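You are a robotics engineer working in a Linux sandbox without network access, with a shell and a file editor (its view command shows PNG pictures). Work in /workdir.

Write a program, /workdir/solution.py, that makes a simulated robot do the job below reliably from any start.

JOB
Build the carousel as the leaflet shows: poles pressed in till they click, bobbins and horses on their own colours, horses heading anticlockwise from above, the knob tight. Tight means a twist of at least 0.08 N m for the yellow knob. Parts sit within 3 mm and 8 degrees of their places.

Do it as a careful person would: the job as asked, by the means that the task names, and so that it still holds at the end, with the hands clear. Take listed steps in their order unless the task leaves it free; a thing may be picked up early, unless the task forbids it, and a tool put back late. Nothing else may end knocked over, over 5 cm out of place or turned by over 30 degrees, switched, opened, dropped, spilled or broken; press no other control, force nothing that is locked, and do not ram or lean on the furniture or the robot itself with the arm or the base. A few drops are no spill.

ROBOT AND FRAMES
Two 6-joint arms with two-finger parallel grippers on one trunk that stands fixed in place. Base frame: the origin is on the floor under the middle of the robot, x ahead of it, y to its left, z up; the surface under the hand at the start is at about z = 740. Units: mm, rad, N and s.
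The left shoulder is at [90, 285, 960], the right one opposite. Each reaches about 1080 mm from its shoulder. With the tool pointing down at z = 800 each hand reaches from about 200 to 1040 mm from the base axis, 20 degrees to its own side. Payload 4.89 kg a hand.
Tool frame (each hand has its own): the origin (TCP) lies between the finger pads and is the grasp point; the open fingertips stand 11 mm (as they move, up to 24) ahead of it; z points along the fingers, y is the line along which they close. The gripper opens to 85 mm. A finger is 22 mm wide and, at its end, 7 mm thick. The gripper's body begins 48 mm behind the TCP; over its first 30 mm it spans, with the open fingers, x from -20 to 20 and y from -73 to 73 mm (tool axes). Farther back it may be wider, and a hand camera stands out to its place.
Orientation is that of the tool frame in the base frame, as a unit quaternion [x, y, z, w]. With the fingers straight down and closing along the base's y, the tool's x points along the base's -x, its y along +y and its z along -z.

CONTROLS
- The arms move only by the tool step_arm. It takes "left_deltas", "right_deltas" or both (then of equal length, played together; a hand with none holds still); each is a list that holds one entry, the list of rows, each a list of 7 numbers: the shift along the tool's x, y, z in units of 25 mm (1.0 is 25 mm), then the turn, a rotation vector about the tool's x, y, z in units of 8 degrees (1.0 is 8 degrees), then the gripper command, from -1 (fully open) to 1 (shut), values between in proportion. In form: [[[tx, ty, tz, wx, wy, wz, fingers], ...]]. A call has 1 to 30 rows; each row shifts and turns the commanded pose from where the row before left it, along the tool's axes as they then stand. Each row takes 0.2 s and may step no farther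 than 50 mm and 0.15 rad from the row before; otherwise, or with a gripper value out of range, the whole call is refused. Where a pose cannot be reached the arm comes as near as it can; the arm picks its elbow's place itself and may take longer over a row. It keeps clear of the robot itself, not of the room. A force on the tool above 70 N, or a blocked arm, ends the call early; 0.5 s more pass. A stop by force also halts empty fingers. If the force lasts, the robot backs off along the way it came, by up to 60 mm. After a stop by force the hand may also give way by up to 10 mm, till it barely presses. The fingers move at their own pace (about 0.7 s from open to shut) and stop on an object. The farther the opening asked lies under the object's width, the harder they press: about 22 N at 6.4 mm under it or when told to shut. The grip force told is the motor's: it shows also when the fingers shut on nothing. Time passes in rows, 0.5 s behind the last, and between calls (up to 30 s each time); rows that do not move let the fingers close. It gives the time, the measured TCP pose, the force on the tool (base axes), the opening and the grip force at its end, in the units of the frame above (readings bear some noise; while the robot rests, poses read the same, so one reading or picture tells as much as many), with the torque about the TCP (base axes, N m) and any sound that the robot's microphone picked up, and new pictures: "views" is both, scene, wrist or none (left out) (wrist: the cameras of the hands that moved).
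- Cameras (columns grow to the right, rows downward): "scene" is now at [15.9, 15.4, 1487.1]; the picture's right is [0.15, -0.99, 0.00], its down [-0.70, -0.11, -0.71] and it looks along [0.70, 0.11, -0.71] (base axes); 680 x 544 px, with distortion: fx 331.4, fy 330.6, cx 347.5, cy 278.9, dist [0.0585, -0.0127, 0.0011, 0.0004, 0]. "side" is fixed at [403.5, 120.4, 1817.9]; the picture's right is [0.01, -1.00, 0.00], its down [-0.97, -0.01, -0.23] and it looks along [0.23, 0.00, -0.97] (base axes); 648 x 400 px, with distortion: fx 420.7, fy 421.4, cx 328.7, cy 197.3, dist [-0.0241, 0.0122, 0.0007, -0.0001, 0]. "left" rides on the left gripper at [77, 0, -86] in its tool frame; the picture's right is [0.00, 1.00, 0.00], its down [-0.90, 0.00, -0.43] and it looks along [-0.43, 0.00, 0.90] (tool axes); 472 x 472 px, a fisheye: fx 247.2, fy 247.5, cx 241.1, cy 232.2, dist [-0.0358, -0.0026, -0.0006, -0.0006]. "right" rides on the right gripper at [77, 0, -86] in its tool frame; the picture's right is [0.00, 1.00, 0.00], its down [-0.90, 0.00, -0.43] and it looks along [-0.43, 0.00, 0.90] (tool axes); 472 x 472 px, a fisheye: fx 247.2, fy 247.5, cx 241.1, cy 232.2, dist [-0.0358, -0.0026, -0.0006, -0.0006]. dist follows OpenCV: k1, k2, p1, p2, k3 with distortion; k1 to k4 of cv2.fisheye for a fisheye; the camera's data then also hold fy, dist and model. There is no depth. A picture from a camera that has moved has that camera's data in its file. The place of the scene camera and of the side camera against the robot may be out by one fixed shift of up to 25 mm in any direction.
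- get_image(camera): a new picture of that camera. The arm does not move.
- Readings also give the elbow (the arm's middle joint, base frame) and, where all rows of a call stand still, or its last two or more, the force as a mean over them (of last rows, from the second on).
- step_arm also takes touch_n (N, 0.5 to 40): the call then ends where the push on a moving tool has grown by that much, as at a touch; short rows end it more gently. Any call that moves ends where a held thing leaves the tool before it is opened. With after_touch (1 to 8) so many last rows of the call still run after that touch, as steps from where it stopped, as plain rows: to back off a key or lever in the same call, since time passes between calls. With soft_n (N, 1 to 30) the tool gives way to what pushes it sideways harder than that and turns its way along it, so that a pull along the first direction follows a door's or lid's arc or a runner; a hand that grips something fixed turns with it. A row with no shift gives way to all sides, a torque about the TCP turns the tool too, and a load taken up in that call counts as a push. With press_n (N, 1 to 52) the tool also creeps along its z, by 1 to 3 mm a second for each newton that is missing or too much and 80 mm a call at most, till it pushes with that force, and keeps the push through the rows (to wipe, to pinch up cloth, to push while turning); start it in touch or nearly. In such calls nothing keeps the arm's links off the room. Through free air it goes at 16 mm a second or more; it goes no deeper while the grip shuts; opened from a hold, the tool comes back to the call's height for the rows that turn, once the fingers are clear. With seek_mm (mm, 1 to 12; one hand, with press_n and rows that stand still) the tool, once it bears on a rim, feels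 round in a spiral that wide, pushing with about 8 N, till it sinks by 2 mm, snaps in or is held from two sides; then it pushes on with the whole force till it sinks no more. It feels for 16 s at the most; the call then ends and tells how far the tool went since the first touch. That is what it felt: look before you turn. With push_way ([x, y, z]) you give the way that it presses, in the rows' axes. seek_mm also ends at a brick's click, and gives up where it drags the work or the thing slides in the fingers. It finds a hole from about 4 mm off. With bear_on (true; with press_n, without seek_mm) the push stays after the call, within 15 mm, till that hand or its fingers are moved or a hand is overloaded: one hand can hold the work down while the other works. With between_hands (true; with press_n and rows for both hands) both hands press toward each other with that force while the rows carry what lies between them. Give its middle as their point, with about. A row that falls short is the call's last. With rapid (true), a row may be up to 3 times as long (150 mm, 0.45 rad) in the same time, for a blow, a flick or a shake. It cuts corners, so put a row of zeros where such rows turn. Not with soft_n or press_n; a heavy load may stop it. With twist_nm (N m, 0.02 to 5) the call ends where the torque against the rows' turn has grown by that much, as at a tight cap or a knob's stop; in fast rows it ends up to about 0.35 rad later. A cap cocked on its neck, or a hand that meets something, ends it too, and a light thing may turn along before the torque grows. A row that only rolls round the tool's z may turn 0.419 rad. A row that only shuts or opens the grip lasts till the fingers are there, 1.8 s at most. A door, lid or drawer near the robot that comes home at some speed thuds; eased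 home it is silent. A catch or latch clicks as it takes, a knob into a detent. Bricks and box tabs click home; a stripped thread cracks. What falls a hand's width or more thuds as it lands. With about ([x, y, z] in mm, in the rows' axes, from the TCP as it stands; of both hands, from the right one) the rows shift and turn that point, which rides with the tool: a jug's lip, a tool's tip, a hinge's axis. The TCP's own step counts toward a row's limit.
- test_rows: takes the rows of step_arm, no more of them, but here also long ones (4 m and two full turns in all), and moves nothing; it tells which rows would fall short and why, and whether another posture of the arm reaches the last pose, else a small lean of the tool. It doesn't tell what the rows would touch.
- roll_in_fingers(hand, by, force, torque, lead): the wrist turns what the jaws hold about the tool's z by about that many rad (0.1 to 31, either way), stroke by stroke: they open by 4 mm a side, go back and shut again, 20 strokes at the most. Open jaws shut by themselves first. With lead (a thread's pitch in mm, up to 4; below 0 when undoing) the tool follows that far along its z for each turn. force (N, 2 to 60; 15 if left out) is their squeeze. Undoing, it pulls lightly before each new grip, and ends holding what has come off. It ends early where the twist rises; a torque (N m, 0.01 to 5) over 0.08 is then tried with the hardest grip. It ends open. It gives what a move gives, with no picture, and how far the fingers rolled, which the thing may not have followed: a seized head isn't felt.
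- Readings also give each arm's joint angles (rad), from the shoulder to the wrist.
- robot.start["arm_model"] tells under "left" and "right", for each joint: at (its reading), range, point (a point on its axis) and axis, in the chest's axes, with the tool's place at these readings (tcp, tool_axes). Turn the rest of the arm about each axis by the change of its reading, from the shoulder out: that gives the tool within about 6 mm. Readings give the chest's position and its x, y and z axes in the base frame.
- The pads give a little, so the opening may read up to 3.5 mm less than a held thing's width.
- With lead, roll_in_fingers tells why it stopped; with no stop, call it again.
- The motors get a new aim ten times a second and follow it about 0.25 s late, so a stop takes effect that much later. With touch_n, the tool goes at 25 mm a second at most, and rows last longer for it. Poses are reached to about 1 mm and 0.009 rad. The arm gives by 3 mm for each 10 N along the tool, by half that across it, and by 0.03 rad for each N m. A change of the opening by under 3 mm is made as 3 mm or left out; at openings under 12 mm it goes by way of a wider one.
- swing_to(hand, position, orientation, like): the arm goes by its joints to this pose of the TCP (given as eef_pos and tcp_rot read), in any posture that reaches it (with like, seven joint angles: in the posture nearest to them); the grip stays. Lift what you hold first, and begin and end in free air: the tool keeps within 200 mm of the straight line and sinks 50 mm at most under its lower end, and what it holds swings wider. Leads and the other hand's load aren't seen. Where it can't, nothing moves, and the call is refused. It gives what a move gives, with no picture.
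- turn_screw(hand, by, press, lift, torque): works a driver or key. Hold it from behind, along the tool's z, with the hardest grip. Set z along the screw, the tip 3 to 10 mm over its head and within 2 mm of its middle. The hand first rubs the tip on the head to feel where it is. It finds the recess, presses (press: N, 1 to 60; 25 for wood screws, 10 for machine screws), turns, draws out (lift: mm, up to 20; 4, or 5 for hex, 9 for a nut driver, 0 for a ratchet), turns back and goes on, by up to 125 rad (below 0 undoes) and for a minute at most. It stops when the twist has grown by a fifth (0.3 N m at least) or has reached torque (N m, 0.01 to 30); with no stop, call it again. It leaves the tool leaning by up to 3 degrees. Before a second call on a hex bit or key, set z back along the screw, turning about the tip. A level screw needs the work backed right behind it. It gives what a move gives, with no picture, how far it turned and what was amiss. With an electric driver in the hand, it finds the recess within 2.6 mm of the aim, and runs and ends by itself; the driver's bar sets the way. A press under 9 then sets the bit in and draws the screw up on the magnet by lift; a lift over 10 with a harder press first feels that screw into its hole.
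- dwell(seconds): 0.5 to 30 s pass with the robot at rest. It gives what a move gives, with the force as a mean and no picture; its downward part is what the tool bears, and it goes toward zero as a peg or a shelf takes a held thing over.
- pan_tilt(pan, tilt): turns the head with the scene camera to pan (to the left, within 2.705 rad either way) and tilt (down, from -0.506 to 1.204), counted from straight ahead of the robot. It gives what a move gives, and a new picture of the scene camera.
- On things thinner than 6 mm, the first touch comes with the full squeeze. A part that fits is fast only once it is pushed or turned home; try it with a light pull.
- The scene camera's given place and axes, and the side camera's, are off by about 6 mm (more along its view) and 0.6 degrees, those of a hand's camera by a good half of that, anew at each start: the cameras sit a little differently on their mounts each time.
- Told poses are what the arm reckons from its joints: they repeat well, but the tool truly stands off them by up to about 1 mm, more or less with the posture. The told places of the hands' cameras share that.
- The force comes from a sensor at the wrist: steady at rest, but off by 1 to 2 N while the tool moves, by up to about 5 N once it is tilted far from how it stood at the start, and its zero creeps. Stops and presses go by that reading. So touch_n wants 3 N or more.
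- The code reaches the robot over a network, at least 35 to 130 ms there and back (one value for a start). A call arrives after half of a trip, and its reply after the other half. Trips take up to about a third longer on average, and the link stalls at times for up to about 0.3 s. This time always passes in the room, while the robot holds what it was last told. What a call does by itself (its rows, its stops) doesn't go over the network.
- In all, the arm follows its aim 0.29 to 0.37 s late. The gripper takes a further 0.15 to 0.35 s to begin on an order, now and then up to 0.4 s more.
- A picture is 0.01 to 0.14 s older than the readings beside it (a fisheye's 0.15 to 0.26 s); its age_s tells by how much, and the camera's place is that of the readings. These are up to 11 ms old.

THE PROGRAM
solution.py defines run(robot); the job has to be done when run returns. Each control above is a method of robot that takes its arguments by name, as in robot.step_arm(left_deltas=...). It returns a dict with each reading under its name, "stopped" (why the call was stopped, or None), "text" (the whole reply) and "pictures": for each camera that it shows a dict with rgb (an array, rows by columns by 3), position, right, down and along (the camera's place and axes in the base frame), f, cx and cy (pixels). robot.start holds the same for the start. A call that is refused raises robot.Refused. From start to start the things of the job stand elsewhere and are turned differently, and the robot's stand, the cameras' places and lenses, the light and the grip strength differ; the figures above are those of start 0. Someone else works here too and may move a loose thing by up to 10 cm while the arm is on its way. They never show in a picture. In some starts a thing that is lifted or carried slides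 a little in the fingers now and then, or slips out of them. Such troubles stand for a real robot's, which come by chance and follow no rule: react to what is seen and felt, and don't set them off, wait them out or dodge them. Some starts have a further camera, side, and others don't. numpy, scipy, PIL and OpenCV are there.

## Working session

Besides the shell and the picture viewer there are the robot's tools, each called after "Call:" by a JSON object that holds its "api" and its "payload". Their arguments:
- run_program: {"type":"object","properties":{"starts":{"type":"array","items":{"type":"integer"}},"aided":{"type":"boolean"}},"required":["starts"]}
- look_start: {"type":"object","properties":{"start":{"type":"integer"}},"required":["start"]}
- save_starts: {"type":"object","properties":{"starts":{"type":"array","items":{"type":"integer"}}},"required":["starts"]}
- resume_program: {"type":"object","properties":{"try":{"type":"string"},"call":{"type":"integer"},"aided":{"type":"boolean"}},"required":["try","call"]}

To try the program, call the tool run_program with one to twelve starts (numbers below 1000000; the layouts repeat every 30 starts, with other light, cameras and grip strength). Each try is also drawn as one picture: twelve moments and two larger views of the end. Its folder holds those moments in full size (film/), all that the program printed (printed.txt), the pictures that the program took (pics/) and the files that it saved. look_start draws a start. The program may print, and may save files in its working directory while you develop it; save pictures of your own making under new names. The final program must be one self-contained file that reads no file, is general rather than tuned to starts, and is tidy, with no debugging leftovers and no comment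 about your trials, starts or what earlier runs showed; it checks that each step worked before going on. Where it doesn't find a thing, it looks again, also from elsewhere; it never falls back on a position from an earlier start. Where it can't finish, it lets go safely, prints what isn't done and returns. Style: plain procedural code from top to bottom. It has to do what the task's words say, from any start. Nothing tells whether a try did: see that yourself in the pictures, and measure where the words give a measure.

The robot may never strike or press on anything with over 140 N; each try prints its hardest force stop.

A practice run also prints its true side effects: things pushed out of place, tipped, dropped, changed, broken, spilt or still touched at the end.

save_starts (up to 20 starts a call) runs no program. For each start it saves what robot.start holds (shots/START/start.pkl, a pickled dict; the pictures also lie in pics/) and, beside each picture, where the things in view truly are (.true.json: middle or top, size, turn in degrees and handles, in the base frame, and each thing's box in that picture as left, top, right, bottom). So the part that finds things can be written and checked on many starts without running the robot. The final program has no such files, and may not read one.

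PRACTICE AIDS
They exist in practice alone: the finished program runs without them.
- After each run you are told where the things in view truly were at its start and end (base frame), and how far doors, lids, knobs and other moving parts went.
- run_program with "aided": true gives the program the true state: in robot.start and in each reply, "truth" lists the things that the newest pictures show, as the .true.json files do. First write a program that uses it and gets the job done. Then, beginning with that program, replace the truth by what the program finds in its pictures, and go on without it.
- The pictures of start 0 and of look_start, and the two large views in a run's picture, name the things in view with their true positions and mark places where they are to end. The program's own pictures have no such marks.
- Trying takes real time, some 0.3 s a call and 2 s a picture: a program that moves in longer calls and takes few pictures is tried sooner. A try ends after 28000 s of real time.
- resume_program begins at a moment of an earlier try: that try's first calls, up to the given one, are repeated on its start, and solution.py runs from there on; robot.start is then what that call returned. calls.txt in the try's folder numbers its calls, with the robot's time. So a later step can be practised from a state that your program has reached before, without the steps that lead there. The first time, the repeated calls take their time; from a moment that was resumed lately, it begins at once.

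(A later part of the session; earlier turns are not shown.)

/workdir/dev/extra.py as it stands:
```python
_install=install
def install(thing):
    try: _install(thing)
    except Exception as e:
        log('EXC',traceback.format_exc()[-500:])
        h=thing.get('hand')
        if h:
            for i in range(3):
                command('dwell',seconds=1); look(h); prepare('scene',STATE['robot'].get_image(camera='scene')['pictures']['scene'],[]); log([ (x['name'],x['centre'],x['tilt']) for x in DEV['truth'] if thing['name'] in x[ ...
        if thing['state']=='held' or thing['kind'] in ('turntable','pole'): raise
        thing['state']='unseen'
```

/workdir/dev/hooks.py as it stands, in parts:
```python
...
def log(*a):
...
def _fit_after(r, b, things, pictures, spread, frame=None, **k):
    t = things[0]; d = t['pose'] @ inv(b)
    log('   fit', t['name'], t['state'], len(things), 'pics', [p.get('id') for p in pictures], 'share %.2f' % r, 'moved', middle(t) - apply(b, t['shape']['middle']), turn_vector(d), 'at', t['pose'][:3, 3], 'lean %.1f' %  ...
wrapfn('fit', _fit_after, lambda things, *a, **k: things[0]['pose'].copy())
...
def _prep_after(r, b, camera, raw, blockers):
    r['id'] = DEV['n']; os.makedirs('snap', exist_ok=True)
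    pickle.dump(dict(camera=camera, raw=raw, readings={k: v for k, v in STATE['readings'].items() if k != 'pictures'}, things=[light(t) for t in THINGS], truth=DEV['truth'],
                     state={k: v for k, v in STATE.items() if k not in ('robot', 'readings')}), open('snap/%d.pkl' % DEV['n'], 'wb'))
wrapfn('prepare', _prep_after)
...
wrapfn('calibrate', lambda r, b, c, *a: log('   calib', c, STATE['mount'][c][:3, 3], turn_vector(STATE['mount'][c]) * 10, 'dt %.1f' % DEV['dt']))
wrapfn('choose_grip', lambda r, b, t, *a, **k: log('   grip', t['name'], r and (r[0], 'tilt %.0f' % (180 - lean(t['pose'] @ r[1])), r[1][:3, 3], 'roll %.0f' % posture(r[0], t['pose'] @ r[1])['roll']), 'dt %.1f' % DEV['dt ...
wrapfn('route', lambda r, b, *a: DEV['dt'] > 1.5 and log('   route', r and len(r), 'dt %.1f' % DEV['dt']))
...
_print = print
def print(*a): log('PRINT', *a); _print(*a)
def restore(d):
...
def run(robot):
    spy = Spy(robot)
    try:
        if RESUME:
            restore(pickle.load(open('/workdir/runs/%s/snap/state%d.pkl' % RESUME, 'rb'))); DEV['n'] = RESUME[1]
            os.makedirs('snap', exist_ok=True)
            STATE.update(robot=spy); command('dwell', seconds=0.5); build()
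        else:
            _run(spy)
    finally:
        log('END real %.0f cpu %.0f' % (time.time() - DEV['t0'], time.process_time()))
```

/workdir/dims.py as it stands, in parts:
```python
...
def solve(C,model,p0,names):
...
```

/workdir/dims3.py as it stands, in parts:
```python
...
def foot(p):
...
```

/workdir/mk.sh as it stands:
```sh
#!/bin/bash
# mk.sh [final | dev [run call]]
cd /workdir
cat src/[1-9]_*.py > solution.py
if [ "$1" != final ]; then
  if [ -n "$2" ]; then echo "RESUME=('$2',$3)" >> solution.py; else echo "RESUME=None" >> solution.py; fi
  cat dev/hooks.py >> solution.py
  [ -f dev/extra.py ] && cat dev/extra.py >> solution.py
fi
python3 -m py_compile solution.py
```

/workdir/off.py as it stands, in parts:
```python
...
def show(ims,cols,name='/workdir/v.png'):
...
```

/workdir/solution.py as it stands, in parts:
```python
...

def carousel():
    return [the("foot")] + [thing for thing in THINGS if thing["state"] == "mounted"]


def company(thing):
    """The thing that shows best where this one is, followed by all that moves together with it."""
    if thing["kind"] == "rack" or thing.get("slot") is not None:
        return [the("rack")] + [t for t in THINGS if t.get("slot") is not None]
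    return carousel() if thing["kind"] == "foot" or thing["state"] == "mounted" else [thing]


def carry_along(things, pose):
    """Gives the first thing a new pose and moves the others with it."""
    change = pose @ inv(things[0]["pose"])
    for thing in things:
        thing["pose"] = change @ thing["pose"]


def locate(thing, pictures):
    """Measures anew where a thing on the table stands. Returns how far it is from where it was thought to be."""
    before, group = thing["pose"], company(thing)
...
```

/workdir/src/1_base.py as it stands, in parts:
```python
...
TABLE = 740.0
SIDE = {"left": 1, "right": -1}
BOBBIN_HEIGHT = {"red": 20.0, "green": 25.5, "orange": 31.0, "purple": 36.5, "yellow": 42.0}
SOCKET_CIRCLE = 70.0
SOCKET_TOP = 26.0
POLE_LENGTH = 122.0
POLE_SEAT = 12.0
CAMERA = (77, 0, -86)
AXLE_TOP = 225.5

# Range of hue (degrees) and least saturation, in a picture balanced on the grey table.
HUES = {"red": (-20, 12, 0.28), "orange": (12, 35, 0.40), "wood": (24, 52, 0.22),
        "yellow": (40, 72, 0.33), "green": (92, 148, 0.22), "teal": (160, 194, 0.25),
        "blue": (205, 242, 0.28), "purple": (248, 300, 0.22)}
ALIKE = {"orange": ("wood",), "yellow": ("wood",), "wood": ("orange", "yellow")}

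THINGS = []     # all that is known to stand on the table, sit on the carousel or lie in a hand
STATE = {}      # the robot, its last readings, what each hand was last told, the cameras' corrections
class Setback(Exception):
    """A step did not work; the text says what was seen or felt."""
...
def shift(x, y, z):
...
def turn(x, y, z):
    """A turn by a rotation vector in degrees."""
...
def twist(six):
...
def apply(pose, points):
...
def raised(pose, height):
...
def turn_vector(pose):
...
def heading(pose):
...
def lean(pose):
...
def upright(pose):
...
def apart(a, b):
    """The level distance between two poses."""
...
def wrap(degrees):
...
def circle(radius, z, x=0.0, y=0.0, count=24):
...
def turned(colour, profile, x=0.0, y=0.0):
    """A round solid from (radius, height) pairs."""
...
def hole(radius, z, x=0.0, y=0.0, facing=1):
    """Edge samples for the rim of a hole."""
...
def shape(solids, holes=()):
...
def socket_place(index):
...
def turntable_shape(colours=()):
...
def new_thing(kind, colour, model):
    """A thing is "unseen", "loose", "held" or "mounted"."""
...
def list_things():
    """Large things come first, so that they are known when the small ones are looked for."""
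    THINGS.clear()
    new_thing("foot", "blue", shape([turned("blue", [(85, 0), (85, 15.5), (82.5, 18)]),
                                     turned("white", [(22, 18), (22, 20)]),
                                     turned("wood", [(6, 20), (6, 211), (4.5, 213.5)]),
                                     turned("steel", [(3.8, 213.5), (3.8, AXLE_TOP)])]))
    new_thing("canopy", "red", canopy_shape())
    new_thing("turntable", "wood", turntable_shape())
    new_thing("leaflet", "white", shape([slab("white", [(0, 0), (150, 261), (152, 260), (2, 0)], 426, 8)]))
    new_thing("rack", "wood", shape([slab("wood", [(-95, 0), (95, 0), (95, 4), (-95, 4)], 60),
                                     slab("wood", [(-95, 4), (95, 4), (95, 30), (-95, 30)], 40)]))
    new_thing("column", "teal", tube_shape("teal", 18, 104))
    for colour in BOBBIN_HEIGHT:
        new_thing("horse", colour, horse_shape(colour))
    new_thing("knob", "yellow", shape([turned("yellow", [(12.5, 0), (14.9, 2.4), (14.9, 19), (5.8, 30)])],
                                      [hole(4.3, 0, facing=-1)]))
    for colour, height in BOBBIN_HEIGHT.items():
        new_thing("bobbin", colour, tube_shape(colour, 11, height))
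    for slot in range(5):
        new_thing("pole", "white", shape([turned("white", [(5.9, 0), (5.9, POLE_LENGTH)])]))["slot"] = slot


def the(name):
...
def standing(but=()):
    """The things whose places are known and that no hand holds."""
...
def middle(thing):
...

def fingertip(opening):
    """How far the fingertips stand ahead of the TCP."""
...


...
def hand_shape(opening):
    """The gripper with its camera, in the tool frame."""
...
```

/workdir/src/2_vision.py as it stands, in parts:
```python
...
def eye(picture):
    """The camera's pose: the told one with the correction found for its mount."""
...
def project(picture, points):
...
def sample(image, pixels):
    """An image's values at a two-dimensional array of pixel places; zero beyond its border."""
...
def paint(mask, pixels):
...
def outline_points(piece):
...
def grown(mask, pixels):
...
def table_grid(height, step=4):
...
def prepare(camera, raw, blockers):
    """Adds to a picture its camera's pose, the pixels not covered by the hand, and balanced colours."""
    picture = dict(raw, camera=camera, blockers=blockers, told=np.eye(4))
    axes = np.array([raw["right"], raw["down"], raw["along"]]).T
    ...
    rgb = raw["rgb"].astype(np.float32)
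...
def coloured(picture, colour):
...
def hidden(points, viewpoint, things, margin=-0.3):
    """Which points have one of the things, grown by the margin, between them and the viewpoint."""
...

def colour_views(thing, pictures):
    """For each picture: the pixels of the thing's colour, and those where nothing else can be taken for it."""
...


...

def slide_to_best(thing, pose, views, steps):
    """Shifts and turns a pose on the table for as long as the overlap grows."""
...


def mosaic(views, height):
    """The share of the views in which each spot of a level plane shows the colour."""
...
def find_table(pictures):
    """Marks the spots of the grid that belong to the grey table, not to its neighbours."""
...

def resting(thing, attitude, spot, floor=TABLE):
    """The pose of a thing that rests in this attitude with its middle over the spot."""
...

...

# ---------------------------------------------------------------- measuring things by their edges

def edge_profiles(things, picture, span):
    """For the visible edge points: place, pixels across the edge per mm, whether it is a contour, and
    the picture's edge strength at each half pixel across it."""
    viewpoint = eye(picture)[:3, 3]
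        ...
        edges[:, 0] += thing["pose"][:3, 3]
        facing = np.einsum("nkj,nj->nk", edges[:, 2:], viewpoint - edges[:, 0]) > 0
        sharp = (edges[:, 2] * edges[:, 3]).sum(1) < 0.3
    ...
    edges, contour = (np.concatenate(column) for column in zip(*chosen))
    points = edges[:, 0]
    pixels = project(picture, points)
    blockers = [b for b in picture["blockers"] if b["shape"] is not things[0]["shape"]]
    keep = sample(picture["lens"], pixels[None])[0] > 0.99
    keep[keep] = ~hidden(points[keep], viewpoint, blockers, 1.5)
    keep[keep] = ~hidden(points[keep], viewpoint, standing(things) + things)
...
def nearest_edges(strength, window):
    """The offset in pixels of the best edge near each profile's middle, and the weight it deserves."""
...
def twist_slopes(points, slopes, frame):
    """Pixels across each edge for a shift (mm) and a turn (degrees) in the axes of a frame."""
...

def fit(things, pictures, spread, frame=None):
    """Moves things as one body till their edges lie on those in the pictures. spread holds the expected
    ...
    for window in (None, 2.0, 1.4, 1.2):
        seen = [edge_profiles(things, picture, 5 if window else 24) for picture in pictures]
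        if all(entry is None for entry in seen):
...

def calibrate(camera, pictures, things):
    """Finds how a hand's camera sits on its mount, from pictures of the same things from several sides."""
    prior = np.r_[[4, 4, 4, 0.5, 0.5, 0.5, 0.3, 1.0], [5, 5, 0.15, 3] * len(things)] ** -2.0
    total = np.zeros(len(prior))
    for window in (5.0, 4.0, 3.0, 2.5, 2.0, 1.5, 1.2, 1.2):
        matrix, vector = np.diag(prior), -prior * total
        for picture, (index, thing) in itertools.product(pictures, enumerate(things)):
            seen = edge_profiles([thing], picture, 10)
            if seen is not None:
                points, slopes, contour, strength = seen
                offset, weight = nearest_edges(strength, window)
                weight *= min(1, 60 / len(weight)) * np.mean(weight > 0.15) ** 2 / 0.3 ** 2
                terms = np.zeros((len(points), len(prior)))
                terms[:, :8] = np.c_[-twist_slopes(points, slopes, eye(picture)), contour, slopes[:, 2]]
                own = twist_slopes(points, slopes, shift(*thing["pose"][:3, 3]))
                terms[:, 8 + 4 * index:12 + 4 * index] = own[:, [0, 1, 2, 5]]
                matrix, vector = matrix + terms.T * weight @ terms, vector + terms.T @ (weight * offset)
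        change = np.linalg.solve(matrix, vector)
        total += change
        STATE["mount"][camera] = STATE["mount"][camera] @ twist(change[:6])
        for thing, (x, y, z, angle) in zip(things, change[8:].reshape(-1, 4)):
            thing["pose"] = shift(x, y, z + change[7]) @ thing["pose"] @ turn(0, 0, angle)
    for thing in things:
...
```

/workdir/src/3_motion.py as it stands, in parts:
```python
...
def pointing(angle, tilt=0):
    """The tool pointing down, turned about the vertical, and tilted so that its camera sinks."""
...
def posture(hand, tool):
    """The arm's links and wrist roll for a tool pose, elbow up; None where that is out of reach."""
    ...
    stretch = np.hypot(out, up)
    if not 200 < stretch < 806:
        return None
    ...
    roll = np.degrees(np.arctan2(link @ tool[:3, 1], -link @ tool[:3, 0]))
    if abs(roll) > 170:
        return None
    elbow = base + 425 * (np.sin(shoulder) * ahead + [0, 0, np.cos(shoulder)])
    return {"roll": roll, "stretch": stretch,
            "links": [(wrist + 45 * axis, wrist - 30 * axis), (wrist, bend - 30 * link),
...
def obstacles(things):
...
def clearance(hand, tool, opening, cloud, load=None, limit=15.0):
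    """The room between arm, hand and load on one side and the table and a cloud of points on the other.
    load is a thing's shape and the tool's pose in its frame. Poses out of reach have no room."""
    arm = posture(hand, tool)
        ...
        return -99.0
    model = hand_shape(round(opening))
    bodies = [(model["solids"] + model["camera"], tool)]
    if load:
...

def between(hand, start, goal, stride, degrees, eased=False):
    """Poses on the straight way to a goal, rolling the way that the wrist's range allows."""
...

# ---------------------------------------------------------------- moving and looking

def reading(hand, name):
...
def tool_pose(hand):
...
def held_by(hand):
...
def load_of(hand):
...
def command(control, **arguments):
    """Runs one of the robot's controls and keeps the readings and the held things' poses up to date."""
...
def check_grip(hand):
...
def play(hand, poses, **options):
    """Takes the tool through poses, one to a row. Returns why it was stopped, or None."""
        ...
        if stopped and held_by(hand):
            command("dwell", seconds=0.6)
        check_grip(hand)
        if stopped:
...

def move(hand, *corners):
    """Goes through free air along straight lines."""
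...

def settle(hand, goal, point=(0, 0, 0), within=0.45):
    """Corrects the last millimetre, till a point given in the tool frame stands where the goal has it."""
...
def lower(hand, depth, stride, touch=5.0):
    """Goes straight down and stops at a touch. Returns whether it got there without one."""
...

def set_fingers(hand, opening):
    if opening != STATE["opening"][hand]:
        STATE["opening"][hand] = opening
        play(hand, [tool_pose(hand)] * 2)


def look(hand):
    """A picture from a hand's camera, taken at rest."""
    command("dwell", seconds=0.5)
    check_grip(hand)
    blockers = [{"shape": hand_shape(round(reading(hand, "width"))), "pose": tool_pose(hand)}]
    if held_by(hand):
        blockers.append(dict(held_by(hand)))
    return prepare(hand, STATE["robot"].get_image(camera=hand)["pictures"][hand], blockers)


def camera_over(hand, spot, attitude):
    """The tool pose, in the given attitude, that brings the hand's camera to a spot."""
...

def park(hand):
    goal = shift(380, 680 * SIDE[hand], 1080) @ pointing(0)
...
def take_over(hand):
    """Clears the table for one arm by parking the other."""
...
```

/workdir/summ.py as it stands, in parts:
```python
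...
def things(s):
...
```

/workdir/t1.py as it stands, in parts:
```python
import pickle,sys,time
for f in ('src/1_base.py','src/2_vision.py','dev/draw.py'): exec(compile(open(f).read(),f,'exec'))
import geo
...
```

```bash
cd /workdir && git init -q . 2>/dev/null; printf 'runs\nshots\n*.pkl\n*.png\npics\nstart0\n__pycache__\n' > .gitignore; git add -A >/dev/null 2>&1; git commit -qm draft 2>/dev/null; cp -r src src_v1
python3 - <<'E'
def sub(s,a,b):
    assert a in s, a
    return s.replace(a,b)
def between(s,a,b,new):
    i=s.index(a); j=s.index(b,i) if b else len(s)
    return s[:i]+new+s[j:]
s=open('src/2_vision.py').read()
s=between(s,"def colour_views","def slide_to_best",'''def silhouette(picture, thing, colours=None):
    """The pixels that a thing covers with its pieces of these colours, or with all."""
    key = (id(thing["shape"]), thing["pose"].tobytes(), eye(picture).tobytes(), colours)
    if key not in picture["silhouettes"]:
        drawn = np.zeros(picture["open"].shape, np.uint8)
        for piece in thing["shape"]["solids"]:
            if colours is None or piece["colour"] in colours:
                paint(drawn, project(picture, apply(thing["pose"], outline_points(piece))))
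        picture["silhouettes"][key] = np.flatnonzero(drawn)
    return picture["silhouettes"][key]


def colour_views(thing, pictures):
    """For each picture: the pixels of the thing's colour that no other thing accounts for, and the pixels
    in which the thing would show."""
    alike = (thing["colour"],) + ALIKE.get(thing["colour"], ())
    views = []
    for picture in pictures:
        covered, taken = np.zeros((2, *picture["open"].shape), bool)
        for other in standing() + picture["blockers"][1:]:
            if other["shape"] is not thing["shape"]:
                covered.flat[silhouette(picture, other)] = other["kind"] != "foot"
                taken.flat[silhouette(picture, other, None if other["kind"] == "leaflet" else alike)] = True
        mask = coloured(picture, thing["colour"]) & picture["open"] & ~grown(taken, 2)
        views.append((picture, mask, picture["open"] & ~grown(covered | taken, 2) | mask))
    return views


def overlap(thing, pose, views):
    """How well the thing at this pose covers the pixels of its colour there, from 0 to 1."""
    pieces = [outline_points(s) for s in thing["shape"]["solids"] if s["colour"] == thing["colour"]]
    points, cuts = apply(pose, np.vstack(pieces)), np.cumsum([len(p) for p in pieces])[:-1]
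    both, either = 0, 25
    for picture, mask, usable in views:
        pixels = project(picture, points)
        border = 4 + 0.15 * np.ptp(pixels, axis=0).min()
        low = np.maximum(pixels.min(0) - border, 0).astype(int)
        high = np.minimum(pixels.max(0) + border + 1, mask.shape[::-1]).astype(int)
        if (high > low).all():
            window = np.s_[low[1]:high[1], low[0]:high[0]]
            drawn = np.zeros(mask[window].shape, np.uint8)
            for part in np.split(pixels - low, cuts):
                paint(drawn, part)
            both += np.count_nonzero(drawn & mask[window])
            either += np.count_nonzero(drawn & usable[window] | mask[window])
    return both / either


''')
s=sub(s,"blockers=blockers, told=np.eye(4))","blockers=blockers, told=np.eye(4), silhouettes={})")
s=between(s,"def resting","# ---------------------------------------------------------------- measuring things",'''def floor_at(spot, thing):
    """The height of what a thing rests on at a spot: the table, the foot or the turntable."""
    plates = [(the("foot"), 85, 18), (the("turntable"), 98, 12)] if thing["kind"] in SMALL else []
    return max([TABLE] + [plate["pose"][2, 3] + height for plate, radius, height in plates
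                          if plate["state"] in ("loose", "mounted") and apart(plate["pose"], shift(*spot)) < radius])


def resting(thing, attitude, spot):
    """The pose of a thing that rests in this attitude with its middle over the spot."""
    centre = apply(attitude, thing["shape"]["middle"])
    bottom = apply(attitude, thing["shape"]["corners"])[:, 2].min()
    return shift(spot[0] - centre[0], spot[1] - centre[1], floor_at(spot, thing) - bottom) @ attitude


def attitudes(thing):
    """The ways in which a thing may rest, as far as they look different: a list of the upright ones,
    then a list for each side on which it may lie."""
    kind = thing["kind"]
    angles = {"horse": range(0, 360, 20), "rack": range(-90, 90, 10), "canopy": range(0, 60, 12),
              "leaflet": range(-40, 41, 10)}.get(kind, [0])
    sides = {"horse": [(90, 0, 0), (-90, 0, 0)]}.get(kind, [(0, 90, 0)] if kind in SMALL else [])
    round_about = range(0, 360 if kind in ("horse", "knob") else 180, 10 if kind == "pole" else 20)
    return [[turn(0, 0, angle) for angle in angles]] + [[turn(0, 0, angle) @ turn(*side) for angle in round_about]
                                                        for side in sides]


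def search(thing, pictures, ways):
    """The best overlap and its pose for a thing anywhere on the table, in one of these attitudes."""
    views = colour_views(thing, pictures)
    size = np.ptp(apply(ways[0], thing["shape"]["corners"]), axis=0)
    height = 15 if thing["kind"] == "foot" else size[2] / 2
    heat = cv2.GaussianBlur(mosaic(views, height), (0, 0), np.sqrt(size[0] * size[1]) / 14) * STATE["table"]
    grid, least = table_grid(height), 0.3 * heat.max()
    found = [(0.0, thing["pose"])]
    for _ in range(4):
        if heat.max() <= max(least, 0.02):
            break
        spot = grid[np.unravel_index(heat.argmax(), heat.shape)]
        heat[norm(grid - spot, axis=2) < 15 + size[:2].max() / 2] = 0
        starts = [raised(resting(thing, way, spot), SEAT[thing["kind"]] if thing["state"] == "mounted" else 0)
                  for way in ways]
        starts.sort(key=lambda pose: -overlap(thing, pose, views))
        steps = [step for step in (32, 16, 8, 4, 2, 1) if step <= max(4, size[:2].max() / 10)][:4]
        found += [slide_to_best(thing, pose, views, steps) for pose in starts[:1 + len(starts) // 6]]
    return max(found, key=lambda entry: entry[0])


def read_sockets(pictures):
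    """Finds how the turntable is turned and, the first time, in which order its sockets are coloured."""
    turntable = the("turntable")
    centre = shift(*turntable["pose"][:3, 3])
    band = apply(centre, np.stack([circle(SOCKET_CIRCLE + r, SOCKET_TOP - 3, count=360) for r in range(-10, 11, 2)]))
    shares = dict.fromkeys(BOBBIN_HEIGHT, 0)
    for picture, colour in itertools.product(pictures, shares):
        hue, saturation, _ = cv2.split(picture["hsv"])
        mask = coloured(picture, colour) & picture["open"] & ((abs(hue - 37) > 8) | (saturation > 0.68))
        shares[colour] += gaussian_filter1d(sample(mask, project(picture, band)).mean(0), 7, mode="wrap")

    def match(order):
        return sum(np.roll(shares[colour], -72 * index) for index, colour in enumerate(order))

    if "sockets" not in turntable:
        order = max(itertools.permutations(shares), key=lambda order: match(order).max())
        turntable.update(sockets=order, shape=turntable_shape(order))
    carry_along(company(turntable), centre @ turn(0, 0, match(turntable["sockets"]).argmax()))


''')
s=sub(s,'''def edge_profiles(things, picture, span):
    """For the visible edge points: place, pixels across the edge per mm, whether it is a contour, and
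    the picture's edge strength at each half pixel across it."""''','''def edge_profiles(things, picture, span, focus=None):
    """For the visible edge points, or those near a focus: place, pixels across the edge per mm, whether
    it is a contour, and the picture's edge strength at each half pixel across it."""''')
s=sub(s,'''        facing = np.einsum("nkj''','''        if focus is not None:
            edges = edges[norm(edges[:, 0] - focus, axis=1) < 22]
        facing = np.einsum("nkj''')
s=sub(s,'''    points = edges[:, 0]
    pixels = project(picture, points)
''','''    points = edges[:, 0]
    if len(points) < 6:
        return None
    pixels = project(picture, points)
''')
s=sub(s,"def fit(things, pictures, spread, frame=None):","def fit(things, pictures, spread, frame=None, focus=None):")
s=sub(s,"5 if window else 24)","5 if window else 24, focus)")
s=between(s,"def calibrate",None,'''def calibrate(camera, pictures, things):
    """Finds how a hand's camera sits on its mount, from pictures of the same things from several sides."""
    prior = np.r_[[4, 4, 6, 0.5, 0.5, 0.5, 0.3], [5, 5, 3] * len(things)] ** -2.0
    total = np.zeros(len(prior))
    for window in (5.0, 4.0, 3.0, 2.5, 2.0, 1.5, 1.2, 1.2):
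        matrix, vector = np.diag(prior), -prior * total
        for picture, (index, thing) in itertools.product(pictures, enumerate(things)):
            seen = edge_profiles([thing], picture, 10)
            if seen is not None:
                points, slopes, contour, strength = seen
                offset, weight = nearest_edges(strength, window)
                weight *= min(1, 60 / len(weight)) * np.mean(weight > 0.15) ** 2 / 0.3 ** 2
                terms = np.zeros((len(points), len(prior)))
                terms[:, :7] = np.c_[-twist_slopes(points, slopes, eye(picture)), contour]
                terms[:, 7 + 3 * index:10 + 3 * index] = twist_slopes(points, slopes, thing["pose"])[:, [0, 1, 5]]
                matrix, vector = matrix + terms.T * weight @ terms, vector + terms.T @ (weight * offset)
        change = np.linalg.solve(matrix, vector)
        total += change
        STATE["mount"][camera] = STATE["mount"][camera] @ twist(change[:6])
        for thing, (x, y, angle) in zip(things, change[7:].reshape(-1, 3)):
            thing["pose"] = thing["pose"] @ twist([x, y, 0, 0, 0, angle])
''')
open('src/2_vision.py','w').write(s)

s=open('src/1_base.py').read()
s=sub(s,"POLE_SEAT = 12.0\nCAMERA = (77, 0, -86)\nAXLE_TOP = 225.5\n",'''POLE_SEAT = 12.0
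BELLY = 13.0
AXLE_TOP = 225.5
SEAT = {"turntable": 19.5, "column": 55.5, "canopy": 160.0, "knob": 212.0}     # heights on the axle
THREAD_PITCH = 1.25
KNOB_TWIST = 0.15
CAMERA = (77, 0, -86)
ORDER = ("turntable", "column", "pole", "bobbin", "horse", "canopy", "knob")
SMALL = ("column", "pole", "bobbin", "horse", "knob")
''')
s=sub(s,'''def fingertip(opening):''','''def carousel():
    """The foot and all on it; the turntable comes first once it hides the foot."""
    return sorted([the("foot")] + [t for t in THINGS if t["state"] == "mounted"], key=lambda t: t["kind"] != "turntable")


def company(thing):
    """The thing that shows best where this one is, followed by all that moves together with it."""
    if thing["kind"] == "rack" or "slot" in thing:
        return [the("rack")] + [t for t in THINGS if "slot" in t]
    return carousel() if thing["kind"] == "foot" or thing["state"] == "mounted" else [thing]


def carry_along(things, pose):
    """Gives the first thing a new pose and moves the others with it."""
    change = pose @ inv(things[0]["pose"])
    for thing in things:
        thing["pose"] = change @ thing["pose"]


def fingertip(opening):''')
s=sub(s,'''        new_thing("pole", "white", shape([turned("white", [(5.9, 0), (5.9, POLE_LENGTH)])]))["slot"] = slot
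''','''        pole = new_thing("pole", "white", shape([turned("white", [(5.9, 0), (5.9, POLE_LENGTH)])]))
        pole.update(slot=slot, socket=slot, pose=shift(38 * (slot - 2), 0, 4))
''')
open('src/1_base.py','w').write(s)

s=open('src/3_motion.py').read()
s=sub(s,"if not 200 < stretch < 806:","if not 200 < stretch < 816:")
s=sub(s,'''    if abs(roll) > 170:
        return None
''','')
s=sub(s,'''    return {"roll": roll, "stretch": stretch,''','''    return {"roll": roll, "stretch": stretch, "spare": min(174 - abs(roll), 812 - stretch),''')
s=sub(s,'''    load is a thing's shape and the tool's pose in its frame. Poses out of reach have no room."""''','''    load is a thing's shape and the tool's pose in its frame. The ends of the arm's reach count as walls."""''')
s=sub(s,'''    model = hand_shape(round(opening))
    bodies''','''    limit = min(limit, arm["spare"], min(b[2] for _, b in arm["links"]) - 60 - TABLE)
    model = hand_shape(round(opening))
    bodies''')
s=between(s,"def between(","# ---------------------------------------------------------------- moving and looking",'''def between(hand, start, goal, stride, degrees=8):
    """Poses on the straight way to a goal, rolling the way that the wrist's range allows."""
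    axis = np.cross(start[:3, 2], goal[:3, 2])
    tilt = axis / (norm(axis) + 1e-12) * np.degrees(np.arctan2(norm(axis), start[:3, 2] @ goal[:3, 2]))
    roll = heading(inv(turn(*tilt) @ start) @ goal)
    first, last = posture(hand, start), posture(hand, goal)
    if first and last:
        roll += 360 * round((last["roll"] - first["roll"] - roll) / 360)
    way = goal[:3, 3] - start[:3, 3]
    count = int(np.ceil(max(norm(way) / stride, np.hypot(roll, norm(tilt)) / degrees, 1)))
    attitude = shift(*-start[:3, 3]) @ start
    return [shift(*start[:3, 3] + way * s) @ turn(*tilt * s) @ attitude @ turn(0, 0, roll * s)
            for s in np.arange(1, count + 1) / count]


def route(hand, goal):
    """The poses of a free way to a goal, or None. An empty hand goes over everything if it can; a load
    is carried as low as the things on the way allow."""
    start, opening, load = tool_pose(hand), reading(hand, "width"), load_of(hand)
    cloud = obstacles(standing())
    ends = [(max(clearance(hand, end, opening, cloud, load), -20), end) for end in (start, goal)]
    if ends[1][0] < 0:
        return None

    def free(pose):
        wanted = min(13, *(room - 1.5 + 0.25 * apart(pose, end) for room, end in ends))
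        return clearance(hand, pose, opening, cloud, load) > wanted

    def lowest(pose, height):
        while height < 1200 and not free(raised(pose, height - pose[2, 3])):
            height += 15
        return height

    stride = 18 if load or apart(start, goal) < 150 else 30
    straight = between(hand, start, goal, stride)
    midway = straight[len(straight) // 2 - 1]
    detours = [shift(*offset) @ midway for radius in (120, 240) for offset in -circle(radius, 0, count=8)]
    for via, cruise in itertools.product([None] + detours, (TABLE + AXLE_TOP + 45, 0) if stride > 18 else (0,)):
        track = [start] + (straight if via is None else between(hand, start, via, stride) + between(hand, via, goal, stride))
        floors = [min(cruise, *(end[2, 3] + 2 * apart(pose, end) for _, end in ends)) for pose in track]
        needed = [lowest(pose, max(floor, min(start[2, 3], goal[2, 3]))) for pose, floor in zip(track[1:-1], floors[1:])]
        needed = np.array([start[2, 3]] + needed + [goal[2, 3]])
        heights = np.minimum(np.maximum.accumulate(needed), np.maximum.accumulate(needed[::-1])[::-1])
        steps_apart = np.maximum(abs(np.subtract.outer(range(len(track)), range(len(track)))) - 1, 0)
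        way = [start]
        for pose, height in zip(track + [goal], np.r_[(heights - 32 * steps_apart).max(1), goal[2, 3]]):
            way += between(hand, way[-1], raised(pose, height - pose[2, 3]), stride + 15, 8.3)
        if all(map(free, way[2:])):
            return way[1:]
    return None


''')
s=between(s,"def move(","def settle(",'''def move(hand, poses):
    """Goes through free air."""
    stopped = play(hand, poses)
    if stopped:
        raise Setback(f"the {hand} arm was stopped: {stopped}")
    if norm((tool_pose(hand) - poses[-1])[:3, 3]) > 15:
        raise Setback(f"the {hand} arm fell short of its aim")


def travel(hand, goal):
    way = route(hand, goal)
    if way is None:
        raise Setback(f"the {hand} arm has no free way")
    move(hand, way)


def rise(hand, height, stride=12):
    move(hand, between(hand, tool_pose(hand), raised(tool_pose(hand), height), stride))


''')
s=sub(s,'''def set_fingers(hand, opening):
    if opening != STATE["opening"][hand]:
        STATE["opening"][hand] = opening
        play(hand, [tool_pose(hand)] * 2)


def look(hand):
    """A picture from a hand's camera, taken at rest."""
    command("dwell", seconds=0.5)
    check_grip(hand)
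''','''def set_fingers(hand, opening):
    if opening != STATE["opening"][hand]:
        STATE["opening"][hand] = opening
        play(hand, [tool_pose(hand)] * 2)


def feel(hand):
    """The force on the tool once it is at rest."""
    command("dwell", seconds=0.5)
    check_grip(hand)
    return np.array(reading(hand, "ft_force"))


def take_picture(hand):
    feel(hand)
''')
s=sub(s,'''            command("dwell", seconds=0.6)
''','''            feel(hand)
''')
s=between(s,"def camera_over","def park","")
open('src/3_motion.py','w').write(s)
E
cat > src/4_skills.py <<'E'


# ---------------------------------------------------------------- keeping track of the table

def landmarks():
    """The things that show by their colour where they, and what moves with them, are."""
    return [t for t in standing() if t["colour"] != "white" and company(t)[0] is t]


def found_at(thing, pose, pictures):
    group = company(thing)
    if thing["kind"] == "rack" and pose[:2, 0] @ thing["pose"][:2, 0] < 0:
        pose = pose @ turn(0, 0, 180)
    carry_along(group, pose)
    for member in group:
        if member["state"] == "unseen":
            member["state"] = "loose"
    if thing["kind"] == "turntable":
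        read_sockets(pictures)


def look(hand):
    """Takes a picture with a hand's camera and makes sure that the things in it are where they were."""
    picture, moved = take_picture(hand), []
    for thing in landmarks():
        pixels = silhouette(picture, thing, (thing["colour"],))
        views = colour_views(thing, [picture]) if len(pixels) > 200 else None
        if views and views[0][2].flat[pixels].sum() > max(200, 0.4 * len(pixels)):
            before, match = middle(thing), overlap(thing, thing["pose"], views)
            score, pose = search(thing, [picture], attitudes(thing)[0]) if match < 0.6 else (0, None)
            if score > max(0.55, match + 0.2) and lean(thing["pose"]) < 5:
                if norm(apply(pose, thing["shape"]["middle"]) - before) > 10:
                    found_at(thing, pose, [picture])
                    moved.append(thing["name"])
            elif match < 0.12 and thing["state"] == "loose":
                thing["state"] = "unseen"
                moved.append(thing["name"])
    if moved:
        raise Setback("not where it was: " + ", ".join(moved))
    return picture


def go_and_look(hand, tool, target, aside=0):
    """Looks at a target from near a tool pose: from straight above it, or so far aside, where that is possible."""
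    cloud, load, opening = obstacles(standing()), load_of(hand), reading(hand, "width")
    over = shift(*(target + aside * tool[:3, 0] - apply(tool, CAMERA)) * [1, 1, 0]) @ tool
    offsets = itertools.product(range(-150, 151, 30), range(-150, 151, 30), range(0, 241, 30))
    for offset in sorted(offsets, key=lambda o: norm(o) + 0.4 * apart(shift(*o) @ over, tool)):
        view = shift(*offset) @ over
        blockers = [{"shape": hand_shape(round(opening)), "pose": view}]
        blockers += [{"shape": load[0], "pose": view @ inv(load[1])}] if load else []
        if (clearance(hand, view, opening, cloud, load) >= 14
                and not hidden(np.array([target]), apply(view, CAMERA), blockers, 6)[0]):
            travel(hand, view)
            return look(hand)
    raise Setback(f"the {hand} hand finds no place to look from")


def look_round(hand, target, height):
    """Pictures of a target from three sides, with the tool at least so high above it."""
    take_over(hand)
    if held_by(hand):
        return [go_and_look(hand, tool_pose(hand), target, aside) for aside in (0, -70)]
    set_fingers(hand, 85)
    ahead = np.degrees(np.arctan2(target[1] - 300 * SIDE[hand], target[0]))
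    return [go_and_look(hand, shift(*target) @ raised(pointing(ahead + angle), height), target, 45)
            for angle in (-120, 0, 120)]


def overview(forward):
    """Pictures of the whole table from above everything that stands on it."""
    for hand in SIDE:
        park(hand)
    pictures = [prepare("scene", command("pan_tilt", pan=0.0, tilt=0.8)["pictures"]["scene"], [])]
    for hand, side in SIDE.items():
        take_over(hand)
        set_fingers(hand, 85)
        for x, y, angle in ((680, 450, -80), (500, 320, 0), (740, 300, 0), (640, 60, 70)):
            attitude = pointing(angle * side)
            travel(hand, shift(*[x + forward, y * side, 1140] - apply(attitude, CAMERA)) @ attitude)
            pictures.append(take_picture(hand))
    return pictures


def survey():
    """Finds the things on the table and how the hands' cameras sit on their mounts."""
    pictures = STATE["overview"] = overview(0)
    find_table(pictures)
    for thing in THINGS:
        if thing["state"] == "unseen" and company(thing)[0] is thing:
            score, pose = search(thing, pictures, attitudes(thing)[0])
            if score > 0.36:
                found_at(thing, pose, pictures)
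    for hand in SIDE:
        calibrate(hand, [p for p in pictures if p["camera"] == hand], landmarks())


def calibrate_closely(hand):
    """Refines a camera's mount with near views of a horse from three sides."""
    tall = obstacles(standing())
    tall = tall[tall[:, 2] > TABLE + 70]
    home = np.array([600, 150 * SIDE[hand], TABLE])
    spots = [middle(thing) for thing in landmarks() if thing["kind"] in ("horse", "bobbin", "turntable", "canopy")]
    spot = max(spots, key=lambda s: min(norm((tall - s)[:, :2], axis=1).min(initial=150), 150) - 0.3 * norm(s - home))
    pictures = look_round(hand, spot, 85) + [p for p in STATE["overview"] if p["camera"] == hand]
    calibrate(hand, pictures, [thing for thing in landmarks() if lean(thing["pose"]) < 5])


def recognise(thing, pictures):
    """The best overlap and its pose for a thing that may stand, lie, or have slid into its seat."""
    options = [search(thing, pictures, ways) for ways in attitudes(thing)]
    if "hold" in thing:
        seat = seat_of(thing)[0]
        options.append((overlap(thing, seat, colour_views(thing, pictures)) + 0.05, seat))
    return max(options, key=lambda option: option[0])


def find_again(thing):
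    """Looks for a thing where it last was, then all over the table, and measures how it rests."""
    loaded = next(filter(held_by, SIDE), None)

    def look_at(spot, height):
        return look_round(loaded or ("left" if spot[1] > 0 else "right"), np.r_[spot[:2], TABLE + 15], height)

    for forward in [None] * (thing["pose"][0, 3] > 0) + [-70, 25] * (not loaded):
        score, pose = recognise(thing, look_at(middle(thing), 220) if forward is None else overview(forward))
        if score > 0.25:
            thing["pose"], before = pose, thing["pose"]
            pictures = look_at(middle(thing), 90 if thing["kind"] in SMALL else 260)
            thing["pose"] = before
            score, pose = recognise(thing, pictures)
            if score > 0.5:
                if "hold" in thing and np.array_equal(pose, seat_of(thing)[0]):
                    thing.update(state="mounted", pose=pose)
                found_at(thing, pose, pictures)
                fit(company(thing), pictures, [1.5, 1.5, 2, 2, 2, 3])
                return
    raise Setback(f"the {thing['name']} is nowhere to be seen")


def locate(thing, pictures):
    """Measures anew where a loose thing is."""
    group, before = company(thing), thing["pose"]
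    lead = group[0]
    if lead["colour"] != "white" and len(pictures) == 1:
        pose = slide_to_best(lead, lead["pose"], colour_views(lead, pictures), (8, 4, 2))[1]
        carry_along(group, shift(*apply(pose, lead["shape"]["middle"]) - middle(lead)) @ lead["pose"])
    if fit(group, pictures, [2, 2, 0.3, 0, 0, 3]) < 0.5:
        lead["state"] = "unseen"
        raise Setback(f"the {lead['name']} does not stand as it did")
    if "slot" in thing:
        fit([thing], pictures, [0.5, 0.5, 0, 0.4, 0.4, 0], thing["pose"])
    if apart(before, thing["pose"]) > 8:
        raise Setback(f"the {thing['name']} is not quite where it was")


def check_hold(thing, picture):
    """Measures how a part lies in the fingers: as it did, if the picture allows that, or else slid."""
    tool, before = tool_pose(thing["hand"]), thing["pose"]
    options = []
    for spread, doubt in (([0.4, 0.4, 0.4, 0.2, 0.5, 0.4], 0), ([2.5, 0.4, 3, 0.2, 4, 0.4], 0.2)):
        thing["pose"] = before
        options.append((fit([thing], [picture], spread, tool @ shift(0, 0, 12)) - doubt, thing["pose"]))
    thing["pose"] = max(options, key=lambda option: option[0])[1]
    thing["hold"] = inv(thing["pose"]) @ tool
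    picture["blockers"][1] = dict(thing)


def measure_carousel(pictures):
    parts = carousel()
    turning = len(parts) > 1
    carry_along(parts, raised(parts[0]["pose"], TABLE - the("foot")["pose"][2, 3]))
    if fit(parts, pictures, [2, 2, 0.7, 0, 0, 4 * turning], parts[0]["pose"]) < 0.5:
        score, pose = search(parts[0], pictures[-1:], attitudes(parts[0])[0])
        if score > 0.4:
            found_at(parts[0], pose, pictures[-1:])
        raise Setback("the carousel does not stand as it did")


# ---------------------------------------------------------------- choosing grips and placings

def seat_of(thing):
    """The pose in which a part belongs, and the height over it at which it meets its shaft or hole."""
    kind = thing["kind"]
    if kind in SEAT:
        return raised(upright(the("foot")["pose"]), SEAT[kind]), AXLE_TOP - SEAT[kind]
    turntable = the("turntable")
    index = thing["socket"] if kind == "pole" else turntable["sockets"].index(thing["colour"])
    socket = upright(turntable["pose"]) @ socket_place(index) @ turn(0, 0, 90)
    if kind == "pole":
        return raised(socket, POLE_SEAT), SOCKET_TOP - POLE_SEAT
    rests_on = SOCKET_TOP + BOBBIN_HEIGHT[thing["colour"]] * (kind == "horse")
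    return raised(socket, rests_on - mouth(thing)[2]), POLE_SEAT + POLE_LENGTH - rests_on


def mouth(thing):
    """The point of a part that meets its shaft or hole first."""
    return np.array([0, 0, BELLY if thing["kind"] == "horse" else 0])


def hover_height(thing):
    return seat_of(thing)[1] + mouth(thing)[2] + 10


def hold_on(thing, angle, tilt):
    """The width gripped, and the tool's pose in the frame of the thing."""
    top = thing["shape"]["corners"][:, 2].max()
    if lean(thing["pose"]) < 45:
        width, height, depth = {"turntable": (38, 31.5, 12), "column": (36, 98, 12), "pole": (12, 110, 16),
                                "bobbin": (22, top - 3.5, 10), "horse": (20, 30, 10), "canopy": (34, 48, 12),
                                "knob": (30, 12, 8)}[thing["kind"]]
    else:
        width, height, radius = {"column": (36, 60, 18), "pole": (12, 100, 6), "bobbin": (22, top - 7, 11),
                                 "horse": (58, 20, 10), "knob": (30, 14, 15)}[thing["kind"]]
        depth = min(8, (radius - 2 - 11 * np.cos(np.radians(tilt))) / np.sin(np.radians(abs(tilt))),
                    (height - 3 - 11 * np.sin(np.radians(abs(tilt)))) / np.cos(np.radians(tilt)))
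    return width, shift(0, 0, height) @ pointing(angle, tilt) @ shift(0, 0, depth - fingertip(width))


def grip_families(thing):
    """(pose, tilt, angles): the grips of one family differ only by the part's symmetry."""
    kind, pose = thing["kind"], thing["pose"]
    if lean(pose) >= 45:
        poses = [pose] + [pose @ shift(*2 * thing["shape"]["middle"]) @ turn(180, 0, 0)] * (kind not in ("horse", "knob"))
        return [(way, tilt, [np.degrees(np.arctan2(way[2, 1], way[2, 0])) + 180 * (tilt > 0)])
                for way in poses for tilt in ((-55, -65, 55) if kind == "horse" else (45, -45, -60, -70))]
    if kind == "horse":
        return [(pose, tilt, [angle]) for tilt in (0, 15, -15, 28, -28) for angle in (0, 180)]
    tilts = {"turntable": (41, -53), "pole": (0, 20, -20)}.get(kind, (0, 20, 40))
    return [(pose, tilt, range(0, 360, 15)) for tilt in tilts]


def best_grip(thing, hand, pose, tilt, angles):
    """The best of a family of grips that the hand can reach and has room for, or None."""
    cloud = obstacles(standing([thing]))
    if thing["kind"] == "turntable":
        cloud = np.vstack([cloud] + [apply(pose, s["corners"]) for s in thing["shape"]["solids"][2:]])
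    beside = cloud[cloud[:, 2] > floor_at(middle(thing), thing) + 1] + [0, 0, 15]
    options = []
    for angle in angles:
        width, hold = hold_on(thing, angle, tilt)
        tool = pose @ hold
        arm = posture(hand, raised(tool, 60))
        if arm and arm["spare"] > 14 and clearance(hand, tool, width, cloud) > 1:
            for gap in (20, 9):
                room = min(clearance(hand, raised(tool, h), width + gap, beside) for h in (15, 35, 55, 80, 120))
                if room > gap / 5:
                    merit = room + gap / 2 - 10 - abs(arm["roll"]) / 60 - max(0, arm["stretch"] - 740) / 10
                    options.append({"merit": merit - abs(tilt) / 4, "hand": hand, "pose": pose, "hold": hold,
                                    "width": width, "gap": gap})
                    break
    return max(options, key=lambda option: option["merit"], default=None)


def choose_placing(thing, hand, hold, width):
    """The best (merit, turn on the seat, height left to slide) for putting a part on from a hold, or None."""
    kind = thing["kind"]
    if kind == "knob" and lean(hold) < 175 or kind == "horse" and width > 30:
        return None
    (seat, entry), hover = seat_of(thing), hover_height(thing)
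    cloud = obstacles(standing([thing]))
    wanted = -160 if kind == "knob" else (posture(hand, thing["pose"] @ hold) or {"roll": 0})["roll"]
    options = []
    for angle in [0] if kind == "horse" else range(0, 360, 20):
        tool = seat @ turn(0, 0, angle) @ hold
        arm = posture(hand, raised(tool, hover + 10))
        if arm is None or arm["spare"] < (8 if thing["state"] == "held" else 14):
            continue
        least = 1.5 if thing["state"] == "held" else 3
        left = next((h for h in ([-8] if kind == "pole" else range(0, int(max(1, min(entry - 30, 46))), 3))
                     if clearance(hand, raised(tool, h), width + 8, cloud) > least + 2), None)
        if left is not None:
            rooms = [clearance(hand, raised(tool, h), width + 8, cloud) for h in np.linspace(left + 6, hover, 8)]
            if min(rooms) > least:
                merit = min(*rooms, 10) + 0.5 * rooms[-1] - 0.3 * max(left, 0) - max(0, arm["stretch"] - 760) / 10
                options.append((merit - abs(arm["roll"] - wanted) / 60, angle, max(left, 0)))
    return max(options, default=None)


def choose_grip(thing, to_mount):
    """The best grip on a part; with to_mount, the best from which it can also be put on. None if there is none."""
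    best = None
    for family, hand in itertools.product(grip_families(thing), SIDE):
        grip = best_grip(thing, hand, *family)
        if grip and to_mount and (best is None or grip["merit"] + 17.5 > best["merit"]):
            placing = choose_placing(thing, hand, grip["hold"], grip["width"])
            grip = placing and dict(grip, merit=grip["merit"] + placing[0])
        elif to_mount:
            continue
        if grip and (best is None or grip["merit"] > best["merit"]):
            best = grip
    return best


# ---------------------------------------------------------------- taking a part and setting it down

def pick(thing, grip):
    """Looks at a part from above and again from close by, grips it and lifts it."""
    hand, hold, width = grip["hand"], grip["hold"], grip["width"]
    thing["pose"] = grip["pose"]
    take_over(hand)
    set_fingers(hand, width + grip["gap"])
    pictures = [go_and_look(hand, raised(thing["pose"] @ hold, 60), middle(thing))]
    locate(thing, pictures)
    travel(hand, raised(thing["pose"] @ hold, 32))
    locate(thing, pictures + [look(hand)])
    tool = thing["pose"] @ hold
    settle(hand, raised(tool, 25), (0, 0, 12), 1.0)
    try:
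        if not lower(hand, tool_pose(hand)[2, 3] - tool[2, 3], 4, 5) and tool_pose(hand)[2, 3] > tool[2, 3] + 2:
            raise Setback(f"the fingers met something on the way to the {thing['name']}")
        settle(hand, tool, (0, 0, 12), 0.7)
        set_fingers(hand, max(width - 14, 1))
        feel(hand)
        if not -0.15 * width - 1 < reading(hand, "width") - width < 3:
            raise Setback(f"the fingers did not close on the {thing['name']}")
    except Setback:
        set_fingers(hand, width + grip["gap"])
        rise(hand, 40)
        raise
    off = inv(tool) @ tool_pose(hand)
    hold = hold @ twist([off[0, 3], 0, off[2, 3], 0, turn_vector(off)[1], 0])
    thing.update(state="held", hand=hand, hold=hold, width=reading(hand, "width"))
    thing.pop("slot", None)
    rise(hand, 38 if thing["kind"] == "pole" else 25, 5)


def release(thing, state, pose, height):
    """Opens the fingers, notes where the part should now be, and withdraws upwards."""
    thing.update(state=state, pose=pose)
    set_fingers(thing["hand"], thing["width"] + 9)
    rise(thing["hand"], height)


def free_spots(thing):
    """Spots on the table with room for a part, those first that are near it and within both arms' reach."""
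    others = obstacles(standing([thing]))[:, :2]
    size = norm(thing["shape"]["corners"][:, :2], axis=1).max()
    inside = cv2.distanceTransform(np.pad(STATE["table"], 1), cv2.DIST_L2, 3)[1:-1, 1:-1] * 4 > size + 40
    options = []
    for spot in table_grid(0)[::7, ::7][inside[::7, ::7]]:
        room = min(norm(others - spot[:2], axis=1).min(), apart(the("foot")["pose"], shift(*spot)) - 125) - size
        stretch = max(norm(spot[:2] - [60, 420 * side]) for side in SIDE.values())
        if room > 12:
            options.append((min(room, 50) - max(0, stretch - 820) - apart(thing["pose"], shift(*spot)) / 15, *spot))
    return [np.array(option[1:]) for option in sorted(options, reverse=True)]


def choose_spot(thing):
    """An upright pose on the table that the hand can give its part; if possible, one from which it can be put on."""
    hand, cloud, poses = thing["hand"], obstacles(standing()), []
    for spot in free_spots(thing)[:150]:
        ways = [shift(*spot) @ turn(0, 0, angle) for angle in range(0, 360, 30)]
        ways = [way for way in ways if all(
            clearance(hand, raised(way @ thing["hold"], height), thing["width"] + 9, cloud + [0, 0, 15]) > 10
            for height in (15, 40, 70))]
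        ways.sort(key=lambda way: norm(turn_vector(inv(thing["pose"]) @ way)))
        for way in ways[:12 if thing["kind"] == "horse" else 1]:
            if choose_grip(dict(thing, state="loose", pose=way), True):
                return way
            poses.append(way)
        if len(poses) > 15:
            break
    if not poses:
        raise Setback(f"there is no room to set the {thing['name']} down")
    return poses[0]


def set_down(thing):
    """Stands a held part on a free spot of the table."""
    hand, pose = thing["hand"], choose_spot(thing)
    travel(hand, raised(pose @ thing["hold"], 25))
    check_hold(thing, look(hand))
    settle(hand, raised(pose @ thing["hold"], 10), within=1.5)
    lower(hand, 16, 0.8, 3.5)
    release(thing, "loose", pose, 45)


def shift_aside(thing):
    grip = choose_grip(thing, False)
    if grip is None:
        raise Setback(f"neither hand can take the {thing['name']}")
    pick(thing, grip)
    set_down(thing)


# ---------------------------------------------------------------- putting a part on

def aim(thing, angle, height, offset=(0, 0)):
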